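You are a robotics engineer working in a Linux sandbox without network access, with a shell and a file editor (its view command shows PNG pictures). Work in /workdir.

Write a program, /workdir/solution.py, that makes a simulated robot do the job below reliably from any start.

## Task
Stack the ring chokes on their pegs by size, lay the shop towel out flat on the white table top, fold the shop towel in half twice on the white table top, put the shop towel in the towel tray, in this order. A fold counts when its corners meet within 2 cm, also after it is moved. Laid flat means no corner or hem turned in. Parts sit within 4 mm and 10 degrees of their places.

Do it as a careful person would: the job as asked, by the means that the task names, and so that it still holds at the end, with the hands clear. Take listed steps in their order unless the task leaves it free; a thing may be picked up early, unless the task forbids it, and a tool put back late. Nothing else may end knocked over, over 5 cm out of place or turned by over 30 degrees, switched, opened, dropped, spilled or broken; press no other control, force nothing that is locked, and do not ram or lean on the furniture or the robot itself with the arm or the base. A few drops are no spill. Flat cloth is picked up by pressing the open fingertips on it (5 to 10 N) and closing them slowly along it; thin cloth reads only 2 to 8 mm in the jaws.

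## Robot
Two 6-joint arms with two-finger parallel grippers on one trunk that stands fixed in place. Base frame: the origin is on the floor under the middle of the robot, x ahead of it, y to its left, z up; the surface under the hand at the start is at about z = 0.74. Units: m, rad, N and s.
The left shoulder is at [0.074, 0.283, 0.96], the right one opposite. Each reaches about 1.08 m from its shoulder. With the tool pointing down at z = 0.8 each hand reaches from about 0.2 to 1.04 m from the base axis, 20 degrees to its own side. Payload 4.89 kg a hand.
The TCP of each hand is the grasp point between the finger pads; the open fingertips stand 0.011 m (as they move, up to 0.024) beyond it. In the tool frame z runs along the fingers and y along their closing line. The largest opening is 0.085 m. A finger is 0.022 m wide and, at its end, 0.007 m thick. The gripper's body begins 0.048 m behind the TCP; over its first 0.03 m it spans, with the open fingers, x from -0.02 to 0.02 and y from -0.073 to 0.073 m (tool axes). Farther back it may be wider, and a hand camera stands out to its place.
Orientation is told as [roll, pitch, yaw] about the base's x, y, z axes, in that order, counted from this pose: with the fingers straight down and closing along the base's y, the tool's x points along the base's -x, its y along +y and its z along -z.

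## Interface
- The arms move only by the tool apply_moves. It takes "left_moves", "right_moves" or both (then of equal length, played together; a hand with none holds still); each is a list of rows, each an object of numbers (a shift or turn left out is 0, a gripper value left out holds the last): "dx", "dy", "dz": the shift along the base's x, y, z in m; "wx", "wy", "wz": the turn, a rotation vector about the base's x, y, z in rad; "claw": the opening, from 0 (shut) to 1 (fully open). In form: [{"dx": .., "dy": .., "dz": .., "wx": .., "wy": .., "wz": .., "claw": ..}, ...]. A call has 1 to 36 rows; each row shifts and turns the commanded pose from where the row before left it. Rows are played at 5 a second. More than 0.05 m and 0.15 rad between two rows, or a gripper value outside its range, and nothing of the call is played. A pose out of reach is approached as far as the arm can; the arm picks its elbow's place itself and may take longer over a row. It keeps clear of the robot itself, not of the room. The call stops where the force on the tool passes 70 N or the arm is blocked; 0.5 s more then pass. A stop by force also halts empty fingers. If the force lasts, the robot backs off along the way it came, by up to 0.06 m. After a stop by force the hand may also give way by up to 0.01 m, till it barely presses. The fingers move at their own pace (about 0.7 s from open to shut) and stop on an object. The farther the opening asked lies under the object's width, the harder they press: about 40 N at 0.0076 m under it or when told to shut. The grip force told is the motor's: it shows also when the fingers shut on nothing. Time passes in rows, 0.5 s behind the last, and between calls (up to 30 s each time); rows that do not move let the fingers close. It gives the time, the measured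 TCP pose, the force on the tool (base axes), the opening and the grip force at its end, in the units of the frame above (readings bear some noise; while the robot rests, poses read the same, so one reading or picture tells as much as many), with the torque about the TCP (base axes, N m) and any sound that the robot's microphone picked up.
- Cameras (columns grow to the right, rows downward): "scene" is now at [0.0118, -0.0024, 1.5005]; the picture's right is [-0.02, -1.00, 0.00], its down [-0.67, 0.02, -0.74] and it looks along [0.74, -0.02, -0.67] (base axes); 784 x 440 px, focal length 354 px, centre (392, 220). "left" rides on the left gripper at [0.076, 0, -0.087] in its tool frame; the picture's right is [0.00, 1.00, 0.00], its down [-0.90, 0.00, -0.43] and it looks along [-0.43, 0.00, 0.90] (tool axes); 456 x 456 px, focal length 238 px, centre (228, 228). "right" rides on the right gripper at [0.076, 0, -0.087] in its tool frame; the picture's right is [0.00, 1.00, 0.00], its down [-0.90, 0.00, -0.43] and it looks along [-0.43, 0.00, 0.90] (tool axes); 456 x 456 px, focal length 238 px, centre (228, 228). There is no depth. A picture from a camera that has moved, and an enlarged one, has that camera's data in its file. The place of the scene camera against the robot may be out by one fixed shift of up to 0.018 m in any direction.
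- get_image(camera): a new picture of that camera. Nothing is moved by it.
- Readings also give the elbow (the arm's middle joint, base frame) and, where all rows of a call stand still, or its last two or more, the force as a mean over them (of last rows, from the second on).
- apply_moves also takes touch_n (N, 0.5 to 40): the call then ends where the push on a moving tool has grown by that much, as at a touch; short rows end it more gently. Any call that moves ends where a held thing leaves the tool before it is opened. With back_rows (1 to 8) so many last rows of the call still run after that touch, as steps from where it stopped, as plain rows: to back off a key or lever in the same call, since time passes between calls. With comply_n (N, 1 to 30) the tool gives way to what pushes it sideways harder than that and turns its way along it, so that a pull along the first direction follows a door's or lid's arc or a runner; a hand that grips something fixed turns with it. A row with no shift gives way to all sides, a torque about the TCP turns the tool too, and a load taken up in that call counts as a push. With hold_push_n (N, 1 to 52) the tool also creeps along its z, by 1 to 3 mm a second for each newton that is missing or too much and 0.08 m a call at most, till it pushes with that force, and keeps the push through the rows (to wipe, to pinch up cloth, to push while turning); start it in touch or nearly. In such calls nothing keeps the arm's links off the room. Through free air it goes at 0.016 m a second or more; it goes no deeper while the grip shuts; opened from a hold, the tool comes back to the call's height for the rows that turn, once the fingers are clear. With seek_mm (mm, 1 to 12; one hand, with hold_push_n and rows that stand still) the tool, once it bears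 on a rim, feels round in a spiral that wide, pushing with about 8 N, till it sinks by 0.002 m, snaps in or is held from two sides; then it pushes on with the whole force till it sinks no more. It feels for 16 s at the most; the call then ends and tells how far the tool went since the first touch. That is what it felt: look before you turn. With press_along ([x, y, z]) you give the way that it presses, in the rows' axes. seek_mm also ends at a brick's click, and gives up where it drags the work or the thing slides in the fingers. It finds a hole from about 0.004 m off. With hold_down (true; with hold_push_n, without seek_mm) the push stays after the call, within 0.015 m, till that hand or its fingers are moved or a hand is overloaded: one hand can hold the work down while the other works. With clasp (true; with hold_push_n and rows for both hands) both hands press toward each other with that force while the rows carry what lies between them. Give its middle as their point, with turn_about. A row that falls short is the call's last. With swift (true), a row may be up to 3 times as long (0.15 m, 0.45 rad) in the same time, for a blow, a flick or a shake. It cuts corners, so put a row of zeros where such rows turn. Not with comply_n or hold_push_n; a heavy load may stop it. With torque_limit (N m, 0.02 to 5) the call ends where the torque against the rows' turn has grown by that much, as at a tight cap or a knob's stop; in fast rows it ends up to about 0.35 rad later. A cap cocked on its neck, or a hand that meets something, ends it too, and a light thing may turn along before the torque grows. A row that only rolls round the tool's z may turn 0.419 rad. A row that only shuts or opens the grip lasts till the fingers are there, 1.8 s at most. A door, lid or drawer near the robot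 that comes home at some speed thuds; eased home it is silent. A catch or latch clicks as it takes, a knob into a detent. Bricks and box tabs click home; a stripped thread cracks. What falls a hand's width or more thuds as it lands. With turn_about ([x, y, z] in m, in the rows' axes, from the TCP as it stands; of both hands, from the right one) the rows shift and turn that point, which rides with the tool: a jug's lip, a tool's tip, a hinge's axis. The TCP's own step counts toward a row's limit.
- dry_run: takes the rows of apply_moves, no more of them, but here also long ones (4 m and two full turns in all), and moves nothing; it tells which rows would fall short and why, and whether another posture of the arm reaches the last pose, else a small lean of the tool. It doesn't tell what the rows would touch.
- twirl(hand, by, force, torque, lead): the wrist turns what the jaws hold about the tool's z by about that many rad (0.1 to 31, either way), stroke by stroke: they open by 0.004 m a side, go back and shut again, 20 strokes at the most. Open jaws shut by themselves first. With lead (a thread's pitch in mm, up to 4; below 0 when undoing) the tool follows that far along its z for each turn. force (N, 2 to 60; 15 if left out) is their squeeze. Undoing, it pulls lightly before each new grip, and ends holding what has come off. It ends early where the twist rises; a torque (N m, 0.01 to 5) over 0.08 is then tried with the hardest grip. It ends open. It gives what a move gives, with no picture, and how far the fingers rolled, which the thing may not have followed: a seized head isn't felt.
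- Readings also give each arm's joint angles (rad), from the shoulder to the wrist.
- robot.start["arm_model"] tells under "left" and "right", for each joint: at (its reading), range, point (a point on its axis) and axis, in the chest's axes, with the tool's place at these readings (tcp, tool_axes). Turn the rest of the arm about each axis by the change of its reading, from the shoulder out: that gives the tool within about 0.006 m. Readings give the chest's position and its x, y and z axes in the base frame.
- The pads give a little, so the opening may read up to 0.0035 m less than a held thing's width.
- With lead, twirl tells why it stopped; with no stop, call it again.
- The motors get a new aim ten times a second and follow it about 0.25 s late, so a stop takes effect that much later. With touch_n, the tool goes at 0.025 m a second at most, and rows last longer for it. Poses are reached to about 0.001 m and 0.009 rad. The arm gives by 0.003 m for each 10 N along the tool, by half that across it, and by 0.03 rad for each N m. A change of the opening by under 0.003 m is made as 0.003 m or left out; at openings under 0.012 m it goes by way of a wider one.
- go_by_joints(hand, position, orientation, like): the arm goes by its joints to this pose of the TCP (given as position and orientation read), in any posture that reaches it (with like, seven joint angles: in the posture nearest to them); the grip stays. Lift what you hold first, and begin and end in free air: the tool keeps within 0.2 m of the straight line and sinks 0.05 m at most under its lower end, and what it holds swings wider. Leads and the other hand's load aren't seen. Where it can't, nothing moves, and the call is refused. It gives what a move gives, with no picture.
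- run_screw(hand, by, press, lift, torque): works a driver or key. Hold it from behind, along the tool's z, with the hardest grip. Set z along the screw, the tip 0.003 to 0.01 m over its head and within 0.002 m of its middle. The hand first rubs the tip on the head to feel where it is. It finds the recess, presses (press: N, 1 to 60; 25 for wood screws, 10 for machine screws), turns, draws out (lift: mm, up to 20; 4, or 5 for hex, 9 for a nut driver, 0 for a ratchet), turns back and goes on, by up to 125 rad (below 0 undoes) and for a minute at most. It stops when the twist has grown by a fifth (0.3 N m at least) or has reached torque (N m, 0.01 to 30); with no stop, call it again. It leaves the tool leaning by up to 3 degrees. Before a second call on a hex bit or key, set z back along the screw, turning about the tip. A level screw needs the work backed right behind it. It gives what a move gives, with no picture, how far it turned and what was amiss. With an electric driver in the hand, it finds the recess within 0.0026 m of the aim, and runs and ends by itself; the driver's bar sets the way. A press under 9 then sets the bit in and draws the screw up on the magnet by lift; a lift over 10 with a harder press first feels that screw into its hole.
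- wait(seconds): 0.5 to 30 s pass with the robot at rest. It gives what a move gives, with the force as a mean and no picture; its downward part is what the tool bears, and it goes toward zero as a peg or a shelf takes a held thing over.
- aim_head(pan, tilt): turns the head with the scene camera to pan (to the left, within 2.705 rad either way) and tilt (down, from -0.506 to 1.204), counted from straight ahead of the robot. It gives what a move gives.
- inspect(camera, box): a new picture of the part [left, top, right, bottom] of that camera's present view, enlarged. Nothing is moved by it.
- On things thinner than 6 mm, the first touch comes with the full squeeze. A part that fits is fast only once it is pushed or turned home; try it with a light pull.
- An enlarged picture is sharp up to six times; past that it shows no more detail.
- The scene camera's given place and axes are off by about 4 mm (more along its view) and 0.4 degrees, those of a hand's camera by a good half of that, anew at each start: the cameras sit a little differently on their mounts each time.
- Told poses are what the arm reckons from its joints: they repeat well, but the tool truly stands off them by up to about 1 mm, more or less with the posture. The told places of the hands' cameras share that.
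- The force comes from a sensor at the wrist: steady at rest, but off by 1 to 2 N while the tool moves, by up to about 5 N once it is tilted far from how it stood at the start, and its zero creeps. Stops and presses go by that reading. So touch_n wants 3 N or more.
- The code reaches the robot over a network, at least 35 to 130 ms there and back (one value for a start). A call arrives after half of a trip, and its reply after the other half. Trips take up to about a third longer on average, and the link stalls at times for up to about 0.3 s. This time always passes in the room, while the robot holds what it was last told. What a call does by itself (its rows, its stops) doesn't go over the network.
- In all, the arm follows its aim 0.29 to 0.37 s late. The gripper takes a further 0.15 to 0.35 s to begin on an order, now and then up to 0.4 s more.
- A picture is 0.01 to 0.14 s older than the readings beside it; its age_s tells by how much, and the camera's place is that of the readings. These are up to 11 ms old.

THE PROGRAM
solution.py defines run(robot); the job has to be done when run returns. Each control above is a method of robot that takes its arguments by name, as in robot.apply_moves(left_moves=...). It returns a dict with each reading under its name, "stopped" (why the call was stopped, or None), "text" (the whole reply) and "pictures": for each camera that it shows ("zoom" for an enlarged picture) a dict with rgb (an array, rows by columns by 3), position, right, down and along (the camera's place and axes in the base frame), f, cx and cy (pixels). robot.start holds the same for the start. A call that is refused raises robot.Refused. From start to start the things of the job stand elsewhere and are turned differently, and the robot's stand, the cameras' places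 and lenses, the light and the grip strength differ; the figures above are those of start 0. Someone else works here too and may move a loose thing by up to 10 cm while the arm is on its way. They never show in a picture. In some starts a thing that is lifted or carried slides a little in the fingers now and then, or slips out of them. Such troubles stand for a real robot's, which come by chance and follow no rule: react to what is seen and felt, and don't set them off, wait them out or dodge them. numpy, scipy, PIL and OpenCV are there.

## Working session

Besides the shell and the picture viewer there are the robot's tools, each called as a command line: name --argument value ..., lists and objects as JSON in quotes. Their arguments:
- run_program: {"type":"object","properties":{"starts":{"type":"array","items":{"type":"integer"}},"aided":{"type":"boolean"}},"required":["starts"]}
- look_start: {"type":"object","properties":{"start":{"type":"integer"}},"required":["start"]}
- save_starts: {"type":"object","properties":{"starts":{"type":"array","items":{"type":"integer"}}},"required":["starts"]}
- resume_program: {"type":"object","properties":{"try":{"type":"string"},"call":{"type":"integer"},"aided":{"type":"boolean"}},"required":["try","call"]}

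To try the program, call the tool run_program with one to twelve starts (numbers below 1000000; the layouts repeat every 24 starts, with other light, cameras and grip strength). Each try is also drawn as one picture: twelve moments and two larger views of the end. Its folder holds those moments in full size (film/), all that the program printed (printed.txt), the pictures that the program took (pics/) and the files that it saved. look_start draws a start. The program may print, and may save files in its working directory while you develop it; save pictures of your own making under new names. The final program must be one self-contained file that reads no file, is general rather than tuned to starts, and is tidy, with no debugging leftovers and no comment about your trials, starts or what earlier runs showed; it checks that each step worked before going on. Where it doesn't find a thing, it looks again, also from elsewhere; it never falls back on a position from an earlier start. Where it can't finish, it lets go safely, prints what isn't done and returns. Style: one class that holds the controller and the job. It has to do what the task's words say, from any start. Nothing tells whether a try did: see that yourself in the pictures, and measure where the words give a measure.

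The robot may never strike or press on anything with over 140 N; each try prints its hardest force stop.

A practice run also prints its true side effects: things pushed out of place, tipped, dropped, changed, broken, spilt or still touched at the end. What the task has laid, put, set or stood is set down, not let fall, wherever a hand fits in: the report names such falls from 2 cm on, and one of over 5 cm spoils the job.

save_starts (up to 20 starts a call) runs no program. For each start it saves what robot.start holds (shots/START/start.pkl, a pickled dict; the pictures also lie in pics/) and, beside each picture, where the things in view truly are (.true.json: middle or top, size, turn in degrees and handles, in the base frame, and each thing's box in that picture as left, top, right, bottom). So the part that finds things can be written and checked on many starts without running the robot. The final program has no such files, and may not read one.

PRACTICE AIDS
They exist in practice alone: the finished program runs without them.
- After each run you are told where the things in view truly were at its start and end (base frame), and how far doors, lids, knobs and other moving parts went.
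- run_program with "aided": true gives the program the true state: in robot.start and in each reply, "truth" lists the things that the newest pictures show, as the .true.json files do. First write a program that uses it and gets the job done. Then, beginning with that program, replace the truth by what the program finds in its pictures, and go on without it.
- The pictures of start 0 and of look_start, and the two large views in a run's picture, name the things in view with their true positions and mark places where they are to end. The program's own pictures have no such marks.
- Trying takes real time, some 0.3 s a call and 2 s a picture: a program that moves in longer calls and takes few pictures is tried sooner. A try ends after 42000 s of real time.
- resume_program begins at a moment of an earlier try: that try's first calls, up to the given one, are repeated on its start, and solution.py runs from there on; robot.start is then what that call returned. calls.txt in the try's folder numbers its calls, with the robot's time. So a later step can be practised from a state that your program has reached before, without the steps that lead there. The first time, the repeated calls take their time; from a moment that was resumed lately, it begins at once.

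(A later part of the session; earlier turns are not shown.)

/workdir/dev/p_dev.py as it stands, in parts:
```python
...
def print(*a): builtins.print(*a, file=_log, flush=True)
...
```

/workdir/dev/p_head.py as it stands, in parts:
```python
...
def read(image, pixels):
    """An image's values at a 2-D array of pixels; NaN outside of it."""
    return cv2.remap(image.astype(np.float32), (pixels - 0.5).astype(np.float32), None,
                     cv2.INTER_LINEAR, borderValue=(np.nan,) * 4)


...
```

```bash
cd /workdir; cat dev/p_rings.py
```

```text
    # ---------------------------------------------------------------- finding chokes and pegs

    @staticmethod
    def choke_outline(pic, centre, size):
        """The pixels of the outer outline of a level choke."""
        tube = CHOKE_HEIGHT[size] / 2
        out = np.c_[heading(np.linspace(0, 2 * np.pi, 48, endpoint=False)).T, np.zeros(48)]
        core = centre + (CHOKE_RADIUS[size] - tube) * out
        sight = core - pic.position
        slope = np.arctan2((sight * out).sum(axis=1), -sight[:, 2])
        return project(pic, core + tube * (np.cos(slope)[:, None] * out + np.outer(np.sin(slope), [0, 0, 1])))

    def fit_choke(self, pic, centre, size, search=0.006):
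        """Shift a level choke till its outline lies on the edge of its colour in a picture."""
        centre = np.array(centre, float)
        scale = pic.f / ((centre - pic.position) @ pic.axes[2])
        tinted = morph(pic.colours[..., 0] + pic.colours[..., 1] > 0.34, cv2.MORPH_CLOSE, max(1, 0.0012 * scale))
        for reach in np.maximum((search, search / 2, 0.002), 2.5 / scale):
            outline = self.choke_outline(pic, centre, size)
            normals = (np.roll(outline, 1, axis=0) - np.roll(outline, -1, axis=0))[:, ::-1] * (1, -1)
            normals /= np.linalg.norm(normals, axis=1, keepdims=True)
            normals *= np.sign((normals[0] * (outline[0] - outline.mean(axis=0))).sum())
            steps = np.linspace(-reach, reach, 25) * scale
            profile = read(tinted, outline[:, None] + normals[:, None] * steps[:, None])
            profile = np.maximum.accumulate(profile[:, ::-1], axis=1)
            good = (profile[:, 0] < 0.2) & (profile[:, -1] > 0.8)
            if good.sum() < 10:
                return SimpleNamespace(centre=centre, size=size, quality=0.0)
            offsets = (profile[good].mean(axis=1) - 0.5) * 2 * reach
            slopes = [((self.choke_outline(pic, centre + 1e-4 * axis, size) - outline) * normals).sum(axis=1)
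                      for axis in np.eye(3)[:2]]
            design = np.c_[np.transpose(slopes)[good] / (1e-4 * scale), np.ones(good.sum())]
            weights = np.ones(len(offsets))
            for _ in range(5):
                change = np.linalg.lstsq(np.vstack([design * weights[:, None], np.eye(3) * 0.3]),
                                         np.r_[offsets * weights, 0, 0, 0], rcond=None)[0]
                weights = 1 / np.hypot(1, (offsets - design @ change) / 0.0005)
            centre[:2] += change[:2]
        fitting = np.abs(offsets - design @ change) < max(0.0008, 0.7 / scale)
        return SimpleNamespace(centre=centre, size=size, swell=change[2],
                               quality=fitting.sum() / len(outline) * (abs(change[2]) < 0.0022))

    def find_chokes(self, pic, view):
        """The chokes that lie loose in a top view. One that is partly hidden has a low quality."""
        copper = morph(morph(is_copper(view.colours), cv2.MORPH_CLOSE, 0.003 / view.cell),
                       cv2.MORPH_OPEN, 0.002 / view.cell)
        depth = ndimage.distance_transform_edt(ndimage.binary_fill_holes(copper)) * view.cell
        chokes = []
        while depth.max() > 0.0055:
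            spot = view.xy[np.unravel_index(ndimage.gaussian_filter(depth, 1).argmax(), depth.shape)]
            fits = [self.fit_choke(pic, np.r_[spot, self.table_z + height / 2], size)
                    for size, height in enumerate(CHOKE_HEIGHT)]
            choke = max(fits, key=lambda fit: fit.quality)
            if choke.quality < 0.3:
                choke.centre[:2] = spot
            depth[np.linalg.norm(view.xy - spot, axis=-1) < CHOKE_RADIUS[choke.size] + 0.008] = 0
            if not self.on_peg(pic, choke.centre):
                chokes.append(choke)
        return chokes

    def on_peg(self, pic, point):
        """Whether a point of a picture is in line with one of the pegs."""
        heights = np.linspace(self.table_z + BOARD_THICKNESS, self.table_z + 0.075, 12)
        line = on_level(pic, project(pic, point), heights[:, None])[:, :2]
        return any(np.linalg.norm(line - peg.xy, axis=1).min() < CHOKE_RADIUS[size]
                   for size, peg in enumerate(self.pegs or []))

    def calibrate(self, scene_pic):
        """Correct the places of all three cameras from their pictures of the same chokes."""
        chokes = [choke for choke in self.find_chokes(scene_pic, self.overview) if choke.quality > 0.4]
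        if len(chokes) < 3:
            return
        spots = np.array([choke.centre for choke in chokes])
        middle = spots[:, :2].mean(axis=0)
        pics = [("scene", scene_pic)]
        for hand, shift, height, yaw in (("left", (-0.08, 0.0), 0.20, 0.0), ("left", (0, 0.12), 0.18, -1.5),
                                         ("left", (0.03, 0.03), 0.11, 1.5), ("left", (0, -0.1), 0.16, 1.5),
                                         ("right", (-0.06, -0.12), 0.20, 0.0), ("right", (0, -0.12), 0.15, 1.5)):
            goal = self.within_reach(hand, np.r_[middle + shift, self.table_z + height, yaw, 0, 0])
            self.park([other for other in HANDS if other != hand])
            self.travel({hand: goal}, opening=FULL_OPENING)
            pics.append((hand, self.look(hand, spots)))
        self.park(["right"])
        sightings = []
        for camera, pic in pics:
            view = self.table_view(pic, middle, 0.3, self.table_z + 0.008, 0.0015)
            for found in self.find_chokes(pic, view):
                index = np.linalg.norm(spots - found.centre, axis=1).argmin()
                if found.quality > 0.6 and found.size == chokes[index].size and gap(found.centre, spots[index]) < 0.04:
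                    sightings.append((camera, pic.told, project(pic, found.centre), index))
        cameras = list(self.mount)
        spread = np.array([[0.012 if camera == "scene" else 0.003] * 3 + [0.006] * 3 for camera in cameras])

        def misfit(values):
            mounts, shifts = values[:18].reshape(3, 6), values[18:].reshape(-1, 2)
            errors = [(mounts / spread).ravel(), shifts.ravel() / 0.05]
            for camera, told, pixel, index in sightings:
                seen = on_level(self.mounted(told, mounts[cameras.index(camera)]), pixel, spots[index, 2])
                errors.append((seen[:2] - spots[index, :2] - shifts[index]) / (0.001 if camera == "scene" else 0.0004))
            return np.concatenate(errors)

        solved = optimize.least_squares(misfit, np.zeros(18 + 2 * len(spots)), loss="soft_l1", x_scale=0.003)
        self.mount = dict(zip(cameras, solved.x[:18].reshape(3, 6)))

    def find_board(self, pic):
        """The peg board's middle and rough pegs, from the tips that stand out against the table."""
        view = self.table_view(pic, self.table.mean(axis=0), np.ptp(self.table, axis=0) / 2,
                               self.table_z + BOARD_THICKNESS, 0.001)
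        parts = blobs(morph(is_wood(view.colours), cv2.MORPH_CLOSE, 2), 8000)
        if not parts:
            return None
        wood = ndimage.binary_fill_holes(parts[0])
        body = morph(wood, cv2.MORPH_OPEN, 18)
        corners = cv2.boxPoints(cv2.minAreaRect(view.xy[body].astype(np.float32))).astype(float)
        along = unit(max(corners[1] - corners[0], corners[2] - corners[1], key=np.linalg.norm))
        across = left_of(along) * np.sign(left_of(along) @ (corners[0] - pic.position[:2]))
        middle = corners.mean(axis=0)
        tips = wood & ((view.xy - middle) @ across > ((corners - middle) @ across).max() + 0.002)
        sight = middle - pic.position[:2]
        middle = middle + across * BOARD_THICKNESS / 2 * (sight @ across) / (pic.position[2] - self.table_z)
        pegs = []
        for tip in blobs(tips, 15)[:3]:
            sight = unit(view.xy[tip].mean(axis=0) - pic.position[:2])
            xy = pic.position[:2] + sight * ((middle - pic.position[:2]) @ across) / (sight @ across)
            pegs.append(SimpleNamespace(xy=xy, radius=np.ptp(view.xy[tip] @ left_of(sight)) / 2, count=0))
        if len(pegs) < 3:
            return None
        half = np.abs((corners - middle) @ np.transpose([across, left_of(across)])).mean(axis=0)
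        return SimpleNamespace(middle=middle, across=across, half=half), sorted(pegs, key=lambda peg: peg.radius)

    def sight_peg(self, pic, peg):
        """A peg's tip against the table: the upright plane it stands in, its radius and its top."""
        sight, cell = unit(peg.xy - pic.position[:2]), 0.00025
        sides, heights = np.arange(-140, 141) * cell, self.table_z + np.arange(120, 420) * cell
        points = np.zeros((len(heights), len(sides), 3))
        points[..., :2], points[..., 2] = peg.xy + np.outer(sides, left_of(sight)), heights[:, None]
        colours = read(pic.colours, project(pic, points))
        wood, bare = colours[..., 1] > 0.16, is_table(colours, 0.1)
        runs, _ = ndimage.label(wood, [[0, 0, 0], [1, 1, 1], [0, 0, 0]])
        slices = np.array([(heights[row.start], sides[run].mean(), (run.stop - run.start) * cell / 2)
                           for row, run in ndimage.find_objects(runs)
                           if 8 < run.stop - run.start < 110 and 12 <= run.start and run.stop < len(sides) - 12
                           and bare[row, run.start - 12:run.start - 8].all() and bare[row, run.stop + 8:run.stop + 12].all()
                           and abs(sides[run].mean()) < 0.02 and not is_copper(colours[row, run]).all()])
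        if len(slices) < 24:
            return None
        slices = slices[np.abs(slices[:, 1] - np.median(slices[:, 1])) < 0.002]
        end = slices[:, 0].max(initial=0)
        slices = slices[slices[:, 0] > end - 0.025]
        if len(slices) < 24:
            return None
        radius = np.percentile(slices[:, 2], 70)
        side = np.median(slices[np.abs(slices[:, 2] - radius) < 0.001, 1])
        if not bare[np.abs(heights - end - 0.003).argmin(), np.abs(sides - side).argmin()]:
            return None
        xy = peg.xy + side * left_of(sight)
        top = end - radius * (pic.position[2] - end) / gap(xy, pic.position[:2])
        return SimpleNamespace(normal=left_of(sight), xy=xy, radius=radius, top=top)

    def find_pegs(self):
        """Find the board from afar, then each peg from several sides; the thinnest comes first."""
        found = self.find_board(self.survey())
        if found:
            found = self.find_board(self.look_around("scene", found[0].middle, 0.16)) or found
        for y in np.linspace(self.table[1, 1] - 0.2, self.table[0, 1] + 0.2, 4):
            if not found:
                hand = "left" if y > -0.1 else "right"
                self.park()
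                self.travel({hand: pose_at((self.table[0, 0] + 0.1, y, self.table_z + 0.2), 0, (0.4, 0))})
                found = self.find_board(self.look_around(hand, (self.table[:, 0].mean(), y), 0.3))
        if not found:
            raise RuntimeError("the peg board was not found")
        self.park(["right"])
        self.board, pegs = found
        for peg in pegs:
            self.measure_peg(peg)
        self.pegs = sorted(pegs, key=lambda peg: peg.radius)

    def measure_peg(self, peg):
        pics = []
        for angle in (0.6, 0.0, -0.6, -0.3, 0.3, 0.8, -0.8):
            yaw = bearing(self.board.across) + angle
            pose = np.r_[peg.xy - 0.075 * heading(yaw), self.table_z + 0.14, yaw, 0.6 * heading(yaw)]
            self.travel({"left": pose}, opening=FULL_OPENING)
            pics.append(self.look_around("left", peg.xy, 0.05, self.table_z + 0.05))
            if len(pics) >= 3 and self.place_peg(peg, pics):
                return
        raise RuntimeError("the pegs could not be measured")

    def place_peg(self, peg, pics):
        for _ in range(2):
            seen = [sighting for sighting in (self.sight_peg(pic, peg) for pic in pics) if sighting]
            normals = np.array([sighting.normal for sighting in seen])
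            if len(seen) < 3 or np.linalg.svd(normals)[1].min() < 0.4:
                return False
            offsets = np.array([sighting.normal @ sighting.xy for sighting in seen])
            peg.xy = np.linalg.lstsq(normals, offsets, rcond=None)[0]
            peg.radius = np.median([sighting.radius for sighting in seen])
            peg.top = np.median([sighting.top for sighting in seen])
        return np.median(np.abs(normals @ peg.xy - offsets)) < 0.001

    # ---------------------------------------------------------------- stacking

    def room_for_fingers(self, choke, yaw, others, from_cloth):
        """The least gap between the hand, open around a choke, and what stands near it."""
        def spots(widths, depths):
            return np.array([choke.centre[:2] + side * width * left_of(heading(yaw)) + depth * heading(yaw)
                             for side in (-1, 1) for width in widths for depth in depths])

        tips = spots(CHOKE_RADIUS[choke.size] + np.array([0.002, 0.009, 0.017]), (-0.011, 0, 0.011))
        body = np.vstack([spots((0, 0.035, 0.073), (-0.02, 0.02)), spots((0.02,), (-0.06, -0.09))])
        over_board = (tips - self.board.middle) @ np.transpose([self.board.across, left_of(self.board.across)])
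        gaps = [(np.abs(over_board) - self.board.half).max(axis=1).min(),
                cell_values(self.overview, from_cloth, tips).min()]
        gaps += [np.linalg.norm(tips - other.centre[:2], axis=1).min() - CHOKE_RADIUS[other.size] for other in others]
        gaps += [np.linalg.norm(body - peg.xy, axis=1).min() - (CHOKE_RADIUS[size] if peg.count else peg.radius)
                 for size, peg in enumerate(self.pegs)]
        return min(gaps)

    def grasp_pose(self, centre, size, yaw):
        """The pose whose pads shut on a choke's middle, leaned about the closing line if it is far."""
        beyond = tip_length(2 * CHOKE_RADIUS[size]) - CHOKE_HEIGHT[size] / 2 + 0.0015
        away = heading(yaw) * np.sign(heading(yaw) @ self.outward("left", centre))
        for angle in np.arange(0, 0.8, 0.04):
            pose = pose_at(centre, yaw, angle * away, beyond - 0.011 * np.tan(angle))
            if self.spare_reach("left", pose + (0, 0, 0.03, 0, 0, 0)) > 0.002:
                return pose
        return None

    def plan_grasp(self, choke, others):
        """The best way to take a choke, with the room that it leaves the fingers."""
        from_cloth = ndimage.distance_transform_edt(~cloth_mask(self.overview)) * self.overview.cell - 0.004
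        plans = []
        for yaw in np.radians(np.arange(-120, 121, 10)):
            pose = self.grasp_pose(choke.centre, choke.size, yaw)
            if pose is not None:
                room = self.room_for_fingers(choke, yaw, others, from_cloth)
                cost = 0.02 * np.hypot(*pose[4:]) + 0.0005 * abs(yaw - np.pi / 2) - min(room, 0.012)
                plans.append(SimpleNamespace(choke=choke, pose=pose, room=room, cost=cost))
        return min(plans, key=lambda plan: plan.cost, default=None)

    def pick_choke(self, plan):
        """Look at a choke from close by and take it; returns its middle in the hand's axes, or None."""
        size, centre = plan.choke.size, plan.choke.centre
        width = 2 * CHOKE_RADIUS[size]
        self.travel({"left": self.within_reach("left", plan.pose + (0, 0, 0.085, 0, 0, 0))},
                    opening=width + np.clip(2 * plan.room + 0.004, 0.008, 0.016), height=0.085)
        seen = self.fit_choke(self.look_around("left", centre, 0.05), centre, size, search=0.008)
        print("  hover", np.round((seen.centre - centre) * 1000, 1), round(seen.quality, 2), self.vs_truth(seen.centre))  # DEV
        if seen.quality < 0.35:
            return None
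        pose = plan.pose + np.r_[seen.centre - centre, 0, 0, 0]
        self.move({"left": [pose + (0, 0, 0.028, 0, 0, 0)]})
        self.settle_at("left", pose + (0, 0, 0.028, 0, 0, 0))
        self.move({"left": [pose]}, step=0.005, touch_n=5)
        if self.pose("left")[2] > pose[2] + 0.003:
            print("  blocked", self.pose("left") - pose)  # DEV
            return None
        self.grip(["left"], 0)
        pose = self.pose("left")
        print("  width", self.opening("left"), self.now["left_grasp_force"], np.round((pose - plan.pose)[:3] * 1000, 1))  # DEV
        if abs(self.opening("left") - width) > 0.004:
            self.grip(["left"], width + 0.012)
            return None
        return turn_of(pose).inv().apply(seen.centre - pose[:3]) * (1, 0, 1)

    def holds_choke(self, size):
        return abs(self.opening("left") - 2 * CHOKE_RADIUS[size]) < 0.005

    @staticmethod
    def carrying(grasp, held, centre, yaw):
        """The pose with another yaw that has a held choke level at some place."""
        pose = np.r_[centre, yaw, Rotation.from_rotvec([0, 0, yaw - grasp[3]]).apply(np.r_[grasp[4:], 0])[:2]]
        pose[:3] -= turn_of(pose).apply(held)
        return pose

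    def set_choke_down(self, size, grasp, held):
        """Put a held choke on a free spot of the table, to be taken anew."""
        spot = self.free_spot("left", self.board.middle - 0.16 * self.board.across, 0.06)
        self.travel({"left": self.carrying(grasp, held, np.r_[spot, self.table_z + 0.04], grasp[3])})
        self.move({"left": [self.shifted("left", (0, 0, -0.05))]}, step=0.005, touch_n=4)
        self.grip(["left"], 2 * CHOKE_RADIUS[size] + 0.014)

    def thread_choke(self, size, over, held):
        """Lower a held choke from over its peg onto the stack; tells whether it came to rest there."""
        peg, height = self.pegs[size], CHOKE_HEIGHT[size]
        seat = self.table_z + BOARD_THICKNESS + (peg.count + 0.5) * height - turn_of(over).apply(held)[2]
        for attempt in range(3):
            if attempt:
                self.play({"left": [{}, {}]}, hold_push_n=6, seek_mm=4, press_along=DOWN)
                print("  seek", self.now["text"].split(chr(10))[0][:250], self.now["stopped"], self.pose("left")[2] - seat)  # DEV
            if self.pose("left")[2] > seat + 0.001:
                self.move({"left": [self.shifted("left", (0, 0, seat - 0.004 - self.pose("left")[2]))]},
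                          step=0.005, touch_n=4)
            print("  thread", np.round((self.pose("left")[2] - seat) * 1000, 1), self.force("left"), np.round((self.pose("left") - over)[:2] * 1000, 1))  # DEV
            if not self.holds_choke(size):
                return False
            if self.pose("left")[2] < seat + 0.003:
                peg.xy = peg.xy + np.clip((self.pose("left") - over)[:2] / 2, -0.001, 0.001)
                return True
        return False

    def stack_choke(self, plan):
        """Take one choke to its peg; tells whether it is on."""
        size, peg = plan.choke.size, self.pegs[plan.choke.size]
        held = self.pick_choke(plan)
        if held is None:
            return False
        grasp = self.pose("left")
        clear = max(other.top for other in self.pegs) + CHOKE_HEIGHT[size] / 2 + 0.008
        yaws = bearing(self.board.across) + np.array([-1, 1]) * np.pi / 2
        yaw = min(yaws, key=lambda yaw: abs(yaw - grasp[3]))
        before = np.r_[peg.xy - 0.11 * self.board.across, clear]
        self.travel({"left": self.carrying(grasp, held, before, yaw)}, height=0.08)
        if not self.holds_choke(size):
            print("  LOST")  # DEV
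            return False
        over = self.carrying(grasp, held, np.r_[peg.xy, clear], yaw)
        if self.spare_reach("left", over) < 0 or np.hypot(*grasp[4:]) > 0.35:
            self.set_choke_down(size, grasp, held)
            return False
        self.move({"left": [over, over - (0, 0, clear - peg.top - CHOKE_HEIGHT[size] / 2 - 0.004, 0, 0, 0)]}, rest=2)
        self.settle_at("left", np.r_[over[:2], self.pose("left")[2], over[3:]])
        threaded = self.thread_choke(size, over, held)
        if threaded:
            self.grip(["left"], 2 * CHOKE_RADIUS[size] + 0.012)
            peg.count += 1
        self.move({"left": [np.r_[self.pose("left")[:2], over[2:]]]})
        if not threaded and self.holds_choke(size):
            self.set_choke_down(size, grasp, held)
        return threaded

    def slide(self, spot, shift, above=0.0):
        """Press shut fingertips on what lies at a spot, if it is so high, and slide it along."""
        yaw = (bearing(shift) + np.pi) % np.pi - np.pi / 2
        poses = {hand: self.within_reach(hand, pose_at(np.r_[spot, self.table_z + 0.04], yaw)) for hand in HANDS}
        hand = min(HANDS, key=lambda hand: np.inf if poses[hand] is None else np.hypot(*poses[hand][4:]))
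        self.park([other for other in HANDS if other != hand])
        self.travel({hand: poses[hand]}, opening=0)
        self.move({hand: [self.shifted(hand, (0, 0, -0.045))]}, step=0.004, touch_n=4)
        if self.tip(hand)[2] > self.table_z + above - 0.002:
            self.move({hand: [self.shifted(hand, np.r_[shift, 0])]}, step=0.006, hold_push_n=4, press_along=DOWN)

    def free_choke(self, choke):
        """Draw the towel off a choke that it crowds, or slide a hemmed-in choke into the open."""
        view, spot = self.overview, choke.centre[:2]
        distance = np.linalg.norm(view.xy - spot, axis=-1)
        cloth = cloth_mask(view)
        print("free", spot)  # DEV
        if (cloth & (distance < CHOKE_RADIUS[choke.size] + 0.015)).any():
            depth = ndimage.distance_transform_edt(cloth) * (distance < 0.065)
            on_cloth = view.xy[np.unravel_index(depth.argmax(), depth.shape)]
            self.slide(on_cloth, 0.06 * unit(on_cloth - spot))
            return
        own = (distance < CHOKE_RADIUS[choke.size] + 0.012) & morph(is_copper(view.colours), cv2.MORPH_DILATE, 3)
        room = ndimage.distance_transform_edt(morph(is_table(view.colours, 0.1) | own, cv2.MORPH_CLOSE, 2))
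        way = max(heading(np.arange(0, 2 * np.pi, np.pi / 8)).T,
                  key=lambda way: cell_values(view, room, spot + np.outer((0.015, 0.03, 0.05), way)).sum())
        self.slide(spot, 0.05 * way, above=0.008)

    def loose_chokes(self):
        """The chokes off the pegs, as the head sees them or else a hand that looks behind the stacks."""
        chokes = self.find_chokes(self.survey(), self.overview)
        if chokes:
            return chokes
        behind = self.board.middle + 0.08 * self.board.across
        self.travel({"left": self.within_reach("left", np.r_[behind, self.table_z + 0.2, 0, 0, 0])},
                    opening=FULL_OPENING)
        pic = self.look_around("left", behind, 0.16)
        return self.find_chokes(pic, self.table_view(pic, behind, 0.16, self.table_z + 0.008, 0.002))

    def stack_chokes(self):
        """Stack loose chokes till no more are seen; those that the stacks would hide go first."""
        for _ in range(12):
            chokes = self.loose_chokes()
            print("survey", [(c.size, round(c.quality, 2), self.vs_truth(c.centre)) for c in chokes])  # DEV
            if not chokes:
                return
            while chokes:
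                plans = [self.plan_grasp(choke, [other for other in chokes if other is not choke])
                         for choke in chokes if choke.quality > 0.4]
                plans = [plan for plan in plans if plan and plan.room > 0]
                if not plans:
                    self.free_choke(chokes[0])
                    break
                plan = min(plans, key=lambda plan: plan.cost - 0.05 * plan.pose[:2] @ self.board.across)
                chokes = [choke for choke in chokes if choke is not plan.choke]
                print("choke", plan.choke.size, np.round(plan.pose, 3), round(plan.room, 3), self.now["t"])  # DEV
                if not self.stack_choke(plan):
                    break
        raise RuntimeError("not all ring chokes are on their pegs")
```

```bash
cd /workdir; cat > dev/mk.sh <<'EOF'
#!/bin/bash
# mk.sh [extra.py] : dev build with logging ;  mk.sh final : stripped build
cd /workdir/dev
if [ "$1" = final ]; then
  cat p_head.py p_core.py p_rings.py p_towel.py p_main.py | grep -v '# DEV' > ../solution.py
else
  cat p_head.py p_core.py p_rings.py p_towel.py p_main.py p_dev.py "$@" > ../solution.py
fi
cd /tmp && python3 - <<'PY'
import ast, re, importlib.util
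src = open('/workdir/solution.py').read()
spec = importlib.util.spec_from_file_location('s', '/workdir/solution.py'); m = importlib.util.module_from_spec(spec); spec.loader.exec_module(m)
attrs = set(re.findall(r'self\.(\w+)\(', src))
missing = [a for a in attrs if not hasattr(m.Job, a)]
assert not missing, missing
print('built', len(src.split('\n')), 'lines; all', len(attrs), 'called methods exist')
PY
EOF
bash dev/mk.sh; cd dev; timeout 300 python3 t10.py 2>&1 | tail -5
```

```text
built 1415 lines; all 96 called methods exist
  folded [-0.  2. -1.  2.] 1.038 [1. 1. 1. 1.] 0  
  tray [ 795. -215.  151.  130.    0.] 
  tray [ 795. -535.  151.  130.    0.] 
True
348.80000000000007
```

run_program --starts '[34,35,36,37,38,40,42,43,44,45,46,47]' --aided true

```text
start 34: the program ran to its end; ended at 650 s after 352 calls; force stops 0; side effects: towel tray was pushed out of place; picture: runs/025_start34/film.png
truly, at the start (base frame, m): large ring choke middle [0.66, 0.399, 0.749], turned -126.0 degrees; large ring choke middle [0.749, 0.258, 0.749], turned -91.0 degrees; large ring choke middle [0.738, 0.074, 0.749], turned 100.0 degrees; medium ring choke middle [0.764, 0.344, 0.748], turned -13.0 degrees; medium ring choke middle [0.779, 0.183, 0.748], turned -97.0 degrees; medium ring choke middle [0.845, 0.331, 0.748], turned 155.0 degrees; small ring choke middle [0.632, 0.116, 0.746], turned -96.0 degrees; small ring choke middle [0.772, 0.425, 0.746], turned 54.0 degrees; small ring choke middle [0.704, 0.184, 0.746], turned -69.0 degrees; shop towel middle [0.874, -0.149, 0.746], its own corners [[0.696, -0.048, 0.741], [0.717, -0.272, 0.741], [1.051, -0.263, 0.741], [1.031, -0.048, 0.741]], 45% lying open; white table top top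 [0.89, -0.13, 0.74], turned -90.0 degrees; towel tray top [0.795, -0.535, 0.744], turned -90.0 degrees
truly, at the end (base frame, m): large ring choke middle [0.921, 0.309, 0.802], turned -126.0 degrees; large ring choke middle [0.92, 0.308, 0.767], turned -91.0 degrees; large ring choke middle [0.92, 0.308, 0.784], turned 100.0 degrees; medium ring choke middle [0.92, 0.238, 0.797], turned -18.0 degrees; medium ring choke middle [0.92, 0.238, 0.781], turned -96.0 degrees; medium ring choke middle [0.92, 0.24, 0.766], turned -115.0 degrees; small ring choke middle [0.919, 0.179, 0.789], turned -96.0 degrees; small ring choke middle [0.92, 0.179, 0.764], turned 54.0 degrees; small ring choke middle [0.919, 0.179, 0.777], turned -68.0 degrees; shop towel middle [0.689, -0.58, 0.749], its own corners [[0.784, -0.693, 0.748], [0.767, -0.692, 0.75], [0.783, -0.683, 0.745], [0.766, -0.682, 0.746]], 26% lying open; white table top top [0.89, -0.13, 0.74], turned -90.0 degrees; towel tray top [0.701, -0.582, 0.744], turned -77.0 degrees; towel tray middle [0.701, -0.582, 0.757], turned -77.0 degrees
The job is done.

start 35: the program ran to its end; ended at 734 s after 378 calls; force stops 0; side effects: none; picture: runs/025_start35/film.png
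truly, at the start (base frame, m): large ring choke middle [0.645, 0.315, 0.749], turned 82.0 degrees; large ring choke middle [0.726, 0.244, 0.749], turned -90.0 degrees; large ring choke middle [0.881, 0.039, 0.749], turned -122.0 degrees; medium ring choke middle [0.639, 0.233, 0.748], turned -55.0 degrees; medium ring choke middle [0.814, 0.126, 0.748], turned -91.0 degrees; medium ring choke middle [0.967, 0.39, 0.748], turned -122.0 degrees; small ring choke middle [0.74, 0.101, 0.746], turned 152.0 degrees; small ring choke middle [0.783, 0.318, 0.746], turned -99.0 degrees; small ring choke middle [0.788, 0.252, 0.746], turned -77.0 degrees; shop towel middle [0.862, -0.175, 0.746], its own corners [[0.673, -0.093, 0.741], [0.726, -0.323, 0.741], [1.05, -0.268, 0.741], [1.005, -0.057, 0.741]], 45% lying open; white table top top [0.89, -0.13, 0.74], turned -90.0 degrees; towel tray top [0.795, -0.535, 0.744], turned -90.0 degrees
truly, at the end (base frame, m): large ring choke middle [0.921, 0.309, 0.802], turned 83.0 degrees; large ring choke middle [0.921, 0.309, 0.784], turned -90.0 degrees; large ring choke middle [0.921, 0.309, 0.767], turned -123.0 degrees; medium ring choke middle [0.92, 0.239, 0.797], turned -54.0 degrees; medium ring choke middle [0.921, 0.24, 0.781], turned -88.0 degrees; medium ring choke middle [0.919, 0.239, 0.766], turned -126.0 degrees; small ring choke middle [0.919, 0.179, 0.789], turned 153.0 degrees; small ring choke middle [0.919, 0.179, 0.764], turned -99.0 degrees; small ring choke middle [0.919, 0.179, 0.777], turned -22.0 degrees; shop towel middle [0.786, -0.54, 0.749], its own corners [[0.873, -0.653, 0.748], [0.871, -0.649, 0.75], [0.862, -0.656, 0.745], [0.865, -0.641, 0.747]], 27% lying open; white table top top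 [0.89, -0.13, 0.74], turned -90.0 degrees; towel tray top [0.795, -0.54, 0.744], turned -90.0 degrees; towel tray middle [0.795, -0.54, 0.757], turned -90.0 degrees
The job is done.

start 36: the program ran to its end; ended at 677 s after 365 calls; force stops 0; side effects: none; picture: runs/025_start36/film.png
truly, at the start (base frame, m): large ring choke middle [0.652, 0.371, 0.749], turned -78.0 degrees; large ring choke middle [0.735, 0.246, 0.749], turned -69.0 degrees; large ring choke middle [0.784, 0.124, 0.749], turned 151.0 degrees; medium ring choke middle [0.642, 0.234, 0.748], turned -81.0 degrees; medium ring choke middle [0.753, 0.04, 0.748], turned -172.0 degrees; medium ring choke middle [0.816, 0.343, 0.748], turned -74.0 degrees; small ring choke middle [0.653, 0.167, 0.746], turned 36.0 degrees; small ring choke middle [0.737, 0.381, 0.746], turned -95.0 degrees; small ring choke middle [0.82, 0.229, 0.746], turned -113.0 degrees; shop towel middle [0.825, -0.192, 0.746], its own corners [[0.622, -0.159, 0.741], [0.731, -0.37, 0.741], [1.031, -0.237, 0.741], [0.935, -0.04, 0.741]], 46% lying open; white table top top [0.89, -0.13, 0.74], turned -90.0 degrees; towel tray top [0.795, -0.535, 0.744], turned -90.0 degrees
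truly, at the end (base frame, m): large ring choke middle [0.92, 0.309, 0.802], turned -79.0 degrees; large ring choke middle [0.92, 0.31, 0.784], turned -69.0 degrees; large ring choke middle [0.921, 0.309, 0.767], turned 150.0 degrees; medium ring choke middle [0.92, 0.239, 0.797], turned -82.0 degrees; medium ring choke middle [0.92, 0.24, 0.781], turned -173.0 degrees; medium ring choke middle [0.92, 0.24, 0.766], turned -75.0 degrees; small ring choke middle [0.92, 0.18, 0.789], turned 35.0 degrees; small ring choke middle [0.92, 0.18, 0.777], turned -94.0 degrees; small ring choke middle [0.92, 0.18, 0.764], turned -113.0 degrees; shop towel middle [0.755, -0.544, 0.751], its own corners [[0.859, -0.647, 0.745], [0.845, -0.644, 0.747], [0.822, -0.663, 0.745], [0.808, -0.638, 0.746]], 26% lying open; white table top top [0.89, -0.13, 0.74], turned -90.0 degrees; towel tray top [0.795, -0.542, 0.744], turned -90.0 degrees; towel tray middle [0.795, -0.542, 0.757], turned -90.0 degrees
The job is done.

start 37: the program ran to its end; ended at 887 s after 435 calls; force stops 0; side effects: none; picture: runs/025_start37/film.png
truly, at the start (base frame, m): large ring choke middle [0.696, 0.44, 0.749], turned -43.0 degrees; large ring choke middle [0.732, 0.289, 0.749], turned 160.0 degrees; large ring choke middle [0.773, 0.081, 0.749], turned -112.0 degrees; medium ring choke middle [0.646, 0.333, 0.748], turned 157.0 degrees; medium ring choke middle [0.76, 0.206, 0.748], turned -176.0 degrees; medium ring choke middle [0.818, 0.321, 0.748], turned -87.0 degrees; small ring choke middle [0.644, 0.045, 0.746], turned -60.0 degrees; small ring choke middle [0.854, 0.404, 0.746], turned 29.0 degrees; small ring choke middle [0.842, 0.258, 0.746],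 turned -79.0 degrees; shop towel middle [0.838, -0.106, 0.746], its own corners [[0.643, -0.043, 0.741], [0.716, -0.266, 0.741], [1.034, -0.183, 0.741], [0.97, 0.025, 0.741]], 46% lying open; white table top top [0.89, -0.13, 0.74], turned -90.0 degrees; towel tray top [0.795, -0.535, 0.744], turned -90.0 degrees; towel tray middle [0.795, -0.535, 0.757], turned -90.0 degrees
truly, at the end (base frame, m): large ring choke middle [0.921, 0.309, 0.802], turned -43.0 degrees; large ring choke middle [0.921, 0.309, 0.784], turned 161.0 degrees; large ring choke middle [0.921, 0.309, 0.767], turned -38.0 degrees; medium ring choke middle [0.919, 0.239, 0.797], turned 162.0 degrees; medium ring choke middle [0.92, 0.239, 0.766], turned -163.0 degrees; medium ring choke middle [0.92, 0.239, 0.781], turned -90.0 degrees; small ring choke middle [0.92, 0.179, 0.789], turned -54.0 degrees; small ring choke middle [0.92, 0.179, 0.764], turned 7.0 degrees; small ring choke middle [0.921, 0.178, 0.777], turned 2.0 degrees; shop towel middle [0.775, -0.544, 0.752], its own corners [[0.868, -0.655, 0.745], [0.863, -0.651, 0.747], [0.842, -0.654, 0.745], [0.843, -0.652, 0.746]], 25% lying open; white table top top [0.89, -0.13, 0.74], turned -90.0 degrees; towel tray top [0.797, -0.541, 0.744], turned -90.0 degrees; towel tray middle [0.797, -0.541, 0.757], turned -90.0 degrees
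Stopped, as the shop towel does not lie folded in the tray. Not done: put it in the towel tray.

start 38: the program ran to its end; ended at 657 s after 347 calls; force stops 0; side effects: none; picture: runs/025_start38/film.png
truly, at the start (base frame, m): large ring choke middle [0.666, 0.373, 0.749], turned -99.0 degrees; large ring choke middle [0.71, 0.279, 0.749], turned -67.0 degrees; large ring choke middle [0.788, 0.141, 0.749], turned -58.0 degrees; medium ring choke middle [0.62, 0.29, 0.748], turned -2.0 degrees; medium ring choke middle [0.683, 0.197, 0.748], turned -163.0 degrees; medium ring choke middle [0.856, 0.444, 0.748], turned 131.0 degrees; small ring choke middle [0.707, 0.059, 0.746], turned -147.0 degrees; small ring choke middle [0.76, 0.406, 0.746], turned 157.0 degrees; small ring choke middle [0.821, 0.271, 0.746], turned -73.0 degrees; shop towel middle [0.842, -0.153, 0.746], its own corners [[0.636, -0.152, 0.741], [0.774, -0.342, 0.741], [1.052, -0.168, 0.741], [0.927, 0.012, 0.741]], 46% lying open; white table top top [0.89, -0.13, 0.74], turned -90.0 degrees; towel tray top [0.795, -0.535, 0.744], turned -90.0 degrees
truly, at the end (base frame, m): large ring choke middle [0.919, 0.309, 0.802], turned -96.0 degrees; large ring choke middle [0.92, 0.309, 0.784], turned -60.0 degrees; large ring choke middle [0.92, 0.309, 0.767], turned -57.0 degrees; medium ring choke middle [0.92, 0.239, 0.797], turned -2.0 degrees; medium ring choke middle [0.92, 0.239, 0.781], turned -157.0 degrees; medium ring choke middle [0.919, 0.239, 0.766], turned 129.0 degrees; small ring choke middle [0.92, 0.178, 0.789], turned -147.0 degrees; small ring choke middle [0.92, 0.178, 0.777], turned 160.0 degrees; small ring choke middle [0.92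, 0.178, 0.764], turned -84.0 degrees; shop towel middle [0.783, -0.538, 0.749], its own corners [[0.874, -0.647, 0.746], [0.875, -0.64, 0.747], [0.86, -0.652, 0.745], [0.871, -0.641, 0.745]], 27% lying open; white table top top [0.89, -0.13, 0.74], turned -90.0 degrees; towel tray top [0.796, -0.536, 0.744], turned -90.0 degrees; towel tray middle [0.796, -0.536, 0.757], turned -90.0 degrees
The job is done.

start 40: the program ran to its end; ended at 690 s after 367 calls; force stops 0; side effects: none; picture: runs/025_start40/film.png
truly, at the start (base frame, m): large ring choke middle [0.657, 0.394, 0.749], turned -148.0 degrees; large ring choke middle [0.743, 0.261, 0.749], turned 16.0 degrees; large ring choke middle [0.814, 0.03, 0.749], turned -120.0 degrees; medium ring choke middle [0.642, 0.278, 0.748], turned -96.0 degrees; medium ring choke middle [0.729, 0.13, 0.748], turned -109.0 degrees; medium ring choke middle [0.832, 0.35, 0.748], turned -53.0 degrees; small ring choke middle [0.692, 0.041, 0.746], turned 82.0 degrees; small ring choke middle [0.738, 0.367, 0.746], turned 13.0 degrees; small ring choke middle [0.806, 0.173, 0.746], turned -33.0 degrees; shop towel middle [0.844, -0.107, 0.746], its own corners [[0.65, -0.038, 0.741], [0.718, -0.265, 0.741], [1.038, -0.185, 0.741], [0.98, 0.021, 0.741]], 45% lying open; white table top top [0.89, -0.13, 0.74], turned -90.0 degrees; towel tray top [0.795, -0.535, 0.744], turned -90.0 degrees
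truly, at the end (base frame, m): large ring choke middle [0.92, 0.309, 0.802], turned -149.0 degrees; large ring choke middle [0.921, 0.309, 0.784], turned 109.0 degrees; large ring choke middle [0.919, 0.309, 0.767], turned -121.0 degrees; medium ring choke middle [0.919, 0.239, 0.797], turned -90.0 degrees; medium ring choke middle [0.919, 0.239, 0.781], turned -108.0 degrees; medium ring choke middle [0.92, 0.24, 0.766], turned 17.0 degrees; small ring choke middle [0.921, 0.179, 0.789], turned 84.0 degrees; small ring choke middle [0.921, 0.179, 0.777], turned 19.0 degrees; small ring choke middle [0.921, 0.178, 0.764], turned -33.0 degrees; shop towel middle [0.782, -0.53, 0.748], its own corners [[0.867, -0.652, 0.745], [0.858, -0.648, 0.748], [0.862, -0.641, 0.745], [0.864, -0.628, 0.746]], 27% lying open; white table top top [0.89, -0.13, 0.74], turned -90.0 degrees; towel tray top [0.795, -0.532, 0.744], turned -90.0 degrees; towel tray middle [0.795, -0.532, 0.757], turned -90.0 degrees
The job is done.

start 42: the program ran to its end; ended at 767 s after 407 calls; force stops 0; side effects: none; picture: runs/025_start42/film.png
truly, at the start (base frame, m): large ring choke middle [0.746, 0.45, 0.749], turned -136.0 degrees; large ring choke middle [0.657, 0.201, 0.749], turned 10.0 degrees; large ring choke middle [0.842, 0.153, 0.749], turned 131.0 degrees; medium ring choke middle [0.642, 0.297, 0.748], turned -137.0 degrees; medium ring choke middle [0.824, 0.065, 0.748], turned 116.0 degrees; medium ring choke middle [0.733, 0.228, 0.748], turned -178.0 degrees; small ring choke middle [0.651, 0.132, 0.746], turned -169.0 degrees; small ring choke middle [0.721, 0.297, 0.746], turned -65.0 degrees; small ring choke middle [0.83, 0.306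, 0.746], turned -179.0 degrees; shop towel middle [0.862, -0.11, 0.746], its own corners [[0.669, -0.04, 0.741], [0.735, -0.266, 0.741], [1.055, -0.192, 0.741], [0.998, 0.017, 0.741]], 46% lying open; white table top top [0.89, -0.13, 0.74], turned -90.0 degrees; towel tray top [0.795, -0.535, 0.744], turned -90.0 degrees
truly, at the end (base frame, m): large ring choke middle [0.92, 0.308, 0.784], turned -135.0 degrees; large ring choke middle [0.92, 0.308, 0.802], turned 10.0 degrees; large ring choke middle [0.92, 0.308, 0.767], turned -162.0 degrees; medium ring choke middle [0.92, 0.239, 0.797], turned -136.0 degrees; medium ring choke middle [0.92, 0.238, 0.766], turned 117.0 degrees; medium ring choke middle [0.92, 0.239, 0.781], turned -178.0 degrees; small ring choke middle [0.92, 0.178, 0.789], turned -168.0 degrees; small ring choke middle [0.92, 0.178, 0.777], turned -64.0 degrees; small ring choke middle [0.92, 0.178, 0.764], turned 180.0 degrees; shop towel middle [0.788, -0.546, 0.749], its own corners [[0.869, -0.669, 0.745], [0.848, -0.667, 0.748], [0.854, -0.667, 0.745], [0.864, -0.652, 0.746]], 27% lying open; white table top top [0.89, -0.13, 0.74], turned -90.0 degrees; towel tray top [0.792, -0.544, 0.744], turned -90.0 degrees; towel tray middle [0.792, -0.544, 0.757], turned -90.0 degrees
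The job is done.

start 43: the program ran to its end; ended at 762 s after 387 calls; force stops 0; side effects: none; picture: runs/025_start43/film.png
truly, at the start (base frame, m): large ring choke middle [0.643, 0.408, 0.749], turned 143.0 degrees; large ring choke middle [0.727, 0.248, 0.749], turned -80.0 degrees; large ring choke middle [0.916, 0.09, 0.749], turned 24.0 degrees; medium ring choke middle [0.652, 0.248, 0.748], turned -95.0 degrees; medium ring choke middle [0.781, 0.105, 0.748], turned -111.0 degrees; medium ring choke middle [0.815, 0.391, 0.748], turned 139.0 degrees; small ring choke middle [0.665, 0.023, 0.746], turned -103.0 degrees; small ring choke middle [0.703, 0.33, 0.746], turned 133.0 degrees; small ring choke middle [0.807, 0.227, 0.746], turned 139.0 degrees; shop towel middle [0.826, -0.113, 0.746], its own corners [[0.626, -0.067, 0.741], [0.718, -0.283, 0.741], [1.028, -0.172, 0.741], [0.947, 0.03, 0.741]], 45% lying open; white table top top [0.89, -0.13, 0.74], turned -90.0 degrees; towel tray top [0.795, -0.535, 0.744], turned -90.0 degrees
truly, at the end (base frame, m): large ring choke middle [0.919, 0.31, 0.802], turned 141.0 degrees; large ring choke middle [0.919, 0.309, 0.784], turned -36.0 degrees; large ring choke middle [0.92, 0.309, 0.767], turned 19.0 degrees; medium ring choke middle [0.92, 0.239, 0.797], turned -90.0 degrees; medium ring choke middle [0.92, 0.239, 0.781], turned -111.0 degrees; medium ring choke middle [0.92, 0.239, 0.766], turned 133.0 degrees; small ring choke middle [0.921, 0.179, 0.789], turned -103.0 degrees; small ring choke middle [0.92, 0.179, 0.777], turned 132.0 degrees; small ring choke middle [0.92, 0.179, 0.764], turned 139.0 degrees; shop towel middle [0.783, -0.535, 0.749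], its own corners [[0.871, -0.654, 0.745], [0.862, -0.648, 0.748], [0.858, -0.652, 0.745], [0.855, -0.638, 0.747]], 26% lying open; white table top top [0.89, -0.13, 0.74], turned -90.0 degrees; towel tray top [0.796, -0.533, 0.744], turned -90.0 degrees; towel tray middle [0.796, -0.533, 0.757], turned -90.0 degrees
The job is done.

start 44: the program ran to its end; ended at 781 s after 408 calls; force stops 0; side effects: none; picture: runs/025_start44/film.png
truly, at the start (base frame, m): large ring choke middle [0.715, 0.406, 0.749], turned -78.0 degrees; large ring choke middle [0.748, 0.195, 0.749], turned -94.0 degrees; large ring choke middle [0.857, 0.019, 0.749], turned -167.0 degrees; medium ring choke middle [0.664, 0.282, 0.748], turned -132.0 degrees; medium ring choke middle [0.76, 0.095, 0.748], turned 117.0 degrees; medium ring choke middle [0.823, 0.281, 0.748], turned -76.0 degrees; small ring choke middle [0.637, 0.116, 0.746], turned -120.0 degrees; small ring choke middle [0.808, 0.374, 0.746], turned -45.0 degrees; small ring choke middle [0.855, 0.105, 0.746], turned -167.0 degrees; shop towel middle [0.873, -0.108, 0.746], its own corners [[0.689, -0.019, 0.741], [0.731, -0.25, 0.741], [1.058, -0.207, 0.741], [1.021, 0.005, 0.741]], 45% lying open; white table top top [0.89, -0.13, 0.74], turned -90.0 degrees; towel tray top [0.795, -0.535, 0.744], turned -90.0 degrees; towel tray middle [0.795, -0.535, 0.757], turned -90.0 degrees
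truly, at the end (base frame, m): large ring choke middle [0.921, 0.309, 0.802], turned -80.0 degrees; large ring choke middle [0.921, 0.309, 0.784], turned -94.0 degrees; large ring choke middle [0.921, 0.309, 0.767], turned -164.0 degrees; medium ring choke middle [0.921, 0.239, 0.797], turned -126.0 degrees; medium ring choke middle [0.921, 0.239, 0.766], turned 118.0 degrees; medium ring choke middle [0.921, 0.239, 0.781], turned -81.0 degrees; small ring choke middle [0.92, 0.179, 0.789], turned -127.0 degrees; small ring choke middle [0.921, 0.179, 0.777], turned -46.0 degrees; small ring choke middle [0.92, 0.178, 0.764], turned -162.0 degrees; shop towel middle [0.784, -0.537, 0.752], its own corners [[0.87, -0.652, 0.745], [0.862, -0.65, 0.747], [0.846, -0.653, 0.745], [0.853, -0.641, 0.745]], 24% lying open; white table top top [0.89, -0.13, 0.74], turned -90.0 degrees; towel tray top [0.798, -0.536, 0.744], turned -90.0 degrees; towel tray middle [0.798, -0.536, 0.757], turned -90.0 degrees
The job is done.

start 45: the program ran to its end; ended at 710 s after 352 calls; force stops 0; side effects: none; picture: runs/025_start45/film.png
truly, at the start (base frame, m): large ring choke middle [0.655, 0.394, 0.749], turned -17.0 degrees; large ring choke middle [0.785, 0.306, 0.749], turned 104.0 degrees; large ring choke middle [0.858, 0.124, 0.749], turned -56.0 degrees; medium ring choke middle [0.654, 0.277, 0.748], turned 40.0 degrees; medium ring choke middle [0.747, 0.089, 0.748], turned -98.0 degrees; medium ring choke middle [0.927, 0.392, 0.748], turned -138.0 degrees; small ring choke middle [0.636, 0.125, 0.746], turned 151.0 degrees; small ring choke middle [0.738, 0.373, 0.746], turned 175.0 degrees; small ring choke middle [0.697, 0.199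, 0.746], turned 131.0 degrees; shop towel middle [0.799, -0.091, 0.746], its own corners [[0.613, -0.003, 0.741], [0.662, -0.239, 0.741], [0.983, -0.192, 0.741], [0.946, 0.024, 0.741]], 46% lying open; white table top top [0.89, -0.13, 0.74], turned -90.0 degrees; towel tray top [0.795, -0.535, 0.744], turned -90.0 degrees
truly, at the end (base frame, m): large ring choke middle [0.92, 0.308, 0.802], turned -18.0 degrees; large ring choke middle [0.92, 0.308, 0.784], turned 104.0 degrees; large ring choke middle [0.921, 0.309, 0.767], turned -55.0 degrees; medium ring choke middle [0.92, 0.239, 0.797], turned 42.0 degrees; medium ring choke middle [0.919, 0.239, 0.781], turned -101.0 degrees; medium ring choke middle [0.919, 0.239, 0.766], turned -108.0 degrees; small ring choke middle [0.92, 0.178, 0.789], turned 151.0 degrees; small ring choke middle [0.919, 0.179, 0.764], turned 175.0 degrees; small ring choke middle [0.921, 0.179, 0.777], turned 126.0 degrees; shop towel middle [0.795, -0.542, 0.751], its own corners [[0.88, -0.652, 0.745], [0.876, -0.648, 0.758], [0.85, -0.658, 0.745], [0.857, -0.643, 0.745]], 25% lying open; white table top top [0.89, -0.13, 0.74], turned -90.0 degrees; towel tray top [0.795, -0.538, 0.744], turned -90.0 degrees; towel tray middle [0.795, -0.538, 0.757], turned -90.0 degrees
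The job is done.

start 46: the program ran to its end; ended at 713 s after 375 calls; force stops 0; side effects: none; picture: runs/025_start46/film.png
truly, at the start (base frame, m): large ring choke middle [0.678, 0.329, 0.749], turned -83.0 degrees; large ring choke middle [0.74, 0.228, 0.749], turned -89.0 degrees; large ring choke middle [0.835, 0.11, 0.749], turned -110.0 degrees; medium ring choke middle [0.653, 0.251, 0.748], turned -94.0 degrees; medium ring choke middle [0.684, 0.022, 0.748], turned 162.0 degrees; medium ring choke middle [0.758, 0.322, 0.748], turned -115.0 degrees; small ring choke middle [0.631, 0.09, 0.746], turned 129.0 degrees; small ring choke middle [0.709, 0.421, 0.746], turned 165.0 degrees; small ring choke middle [0.826, 0.227, 0.746], turned -97.0 degrees; shop towel middle [0.835, -0.102, 0.746], its own corners [[0.631, -0.09, 0.741], [0.757, -0.288, 0.741], [1.044, -0.128, 0.741], [0.931, 0.058, 0.741]], 46% lying open; white table top top [0.89, -0.13, 0.74], turned -90.0 degrees; towel tray top [0.795, -0.535, 0.744], turned -90.0 degrees; towel tray middle [0.795, -0.535, 0.757], turned -90.0 degrees
truly, at the end (base frame, m): large ring choke middle [0.919, 0.309, 0.802], turned -84.0 degrees; large ring choke middle [0.92, 0.309, 0.784], turned -90.0 degrees; large ring choke middle [0.919, 0.309, 0.767], turned -110.0 degrees; medium ring choke middle [0.92, 0.238, 0.797], turned -91.0 degrees; medium ring choke middle [0.919, 0.239, 0.781], turned 160.0 degrees; medium ring choke middle [0.92, 0.239, 0.766], turned -115.0 degrees; small ring choke middle [0.92, 0.179, 0.789], turned 128.0 degrees; small ring choke middle [0.92, 0.179, 0.777], turned 165.0 degrees; small ring choke middle [0.92, 0.18, 0.764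], turned -48.0 degrees; shop towel middle [0.802, -0.522, 0.753], its own corners [[0.927, -0.515, 0.745], [0.889, -0.644, 0.745], [0.869, -0.648, 0.745], [0.873, -0.498, 0.745]], 29% lying open; white table top top [0.89, -0.13, 0.74], turned -90.0 degrees; towel tray top [0.796, -0.543, 0.744], turned -90.0 degrees; towel tray middle [0.796, -0.543, 0.757], turned -90.0 degrees
The job is done.

start 47: the program ran to its end; ended at 744 s after 392 calls; force stops 0; side effects: none; picture: runs/025_start47/film.png
truly, at the start (base frame, m): large ring choke middle [0.703, 0.489, 0.749], turned -166.0 degrees; large ring choke middle [0.723, 0.301, 0.749], turned -103.0 degrees; large ring choke middle [0.897, 0.106, 0.749], turned -62.0 degrees; medium ring choke middle [0.647, 0.312, 0.748], turned 90.0 degrees; medium ring choke middle [0.781, 0.112, 0.748], turned -71.0 degrees; medium ring choke middle [0.863, 0.433, 0.748], turned -146.0 degrees; small ring choke middle [0.703, 0.138, 0.746], turned 145.0 degrees; small ring choke middle [0.789, 0.416, 0.746], turned -131.0 degrees; small ring choke middle [0.798, 0.318, 0.746], turned 24.0 degrees; shop towel middle [0.806, -0.041, 0.747], its own corners [[0.603, -0.006, 0.741], [0.714, -0.22, 0.741], [1.012, -0.089, 0.742], [0.928, 0.098, 0.758]], 46% lying open; white table top top [0.89, -0.08, 0.74], turned -90.0 degrees; towel tray top [0.795, -0.485, 0.744], turned -90.0 degrees
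truly, at the end (base frame, m): large ring choke middle [0.92, 0.359, 0.784], turned -166.0 degrees; large ring choke middle [0.92, 0.359, 0.767], turned -124.0 degrees; large ring choke middle [0.92, 0.359, 0.802], turned -62.0 degrees; medium ring choke middle [0.919, 0.289, 0.797], turned 90.0 degrees; medium ring choke middle [0.919, 0.289, 0.781], turned -71.0 degrees; medium ring choke middle [0.919, 0.289, 0.766], turned -145.0 degrees; small ring choke middle [0.919, 0.229, 0.789], turned 145.0 degrees; small ring choke middle [0.919, 0.229, 0.777], turned -65.0 degrees; small ring choke middle [0.919, 0.229, 0.764], turned 23.0 degrees; shop towel middle [0.789, -0.499, 0.751], its own corners [[0.886, -0.613, 0.745], [0.87, -0.61, 0.748], [0.855, -0.617, 0.745], [0.86, -0.605, 0.746]], 26% lying open; white table top top [0.89, -0.08, 0.74], turned -90.0 degrees; towel tray top [0.796, -0.497, 0.744], turned -91.0 degrees; towel tray middle [0.796, -0.497, 0.757], turned -91.0 degrees
The job is done.
```

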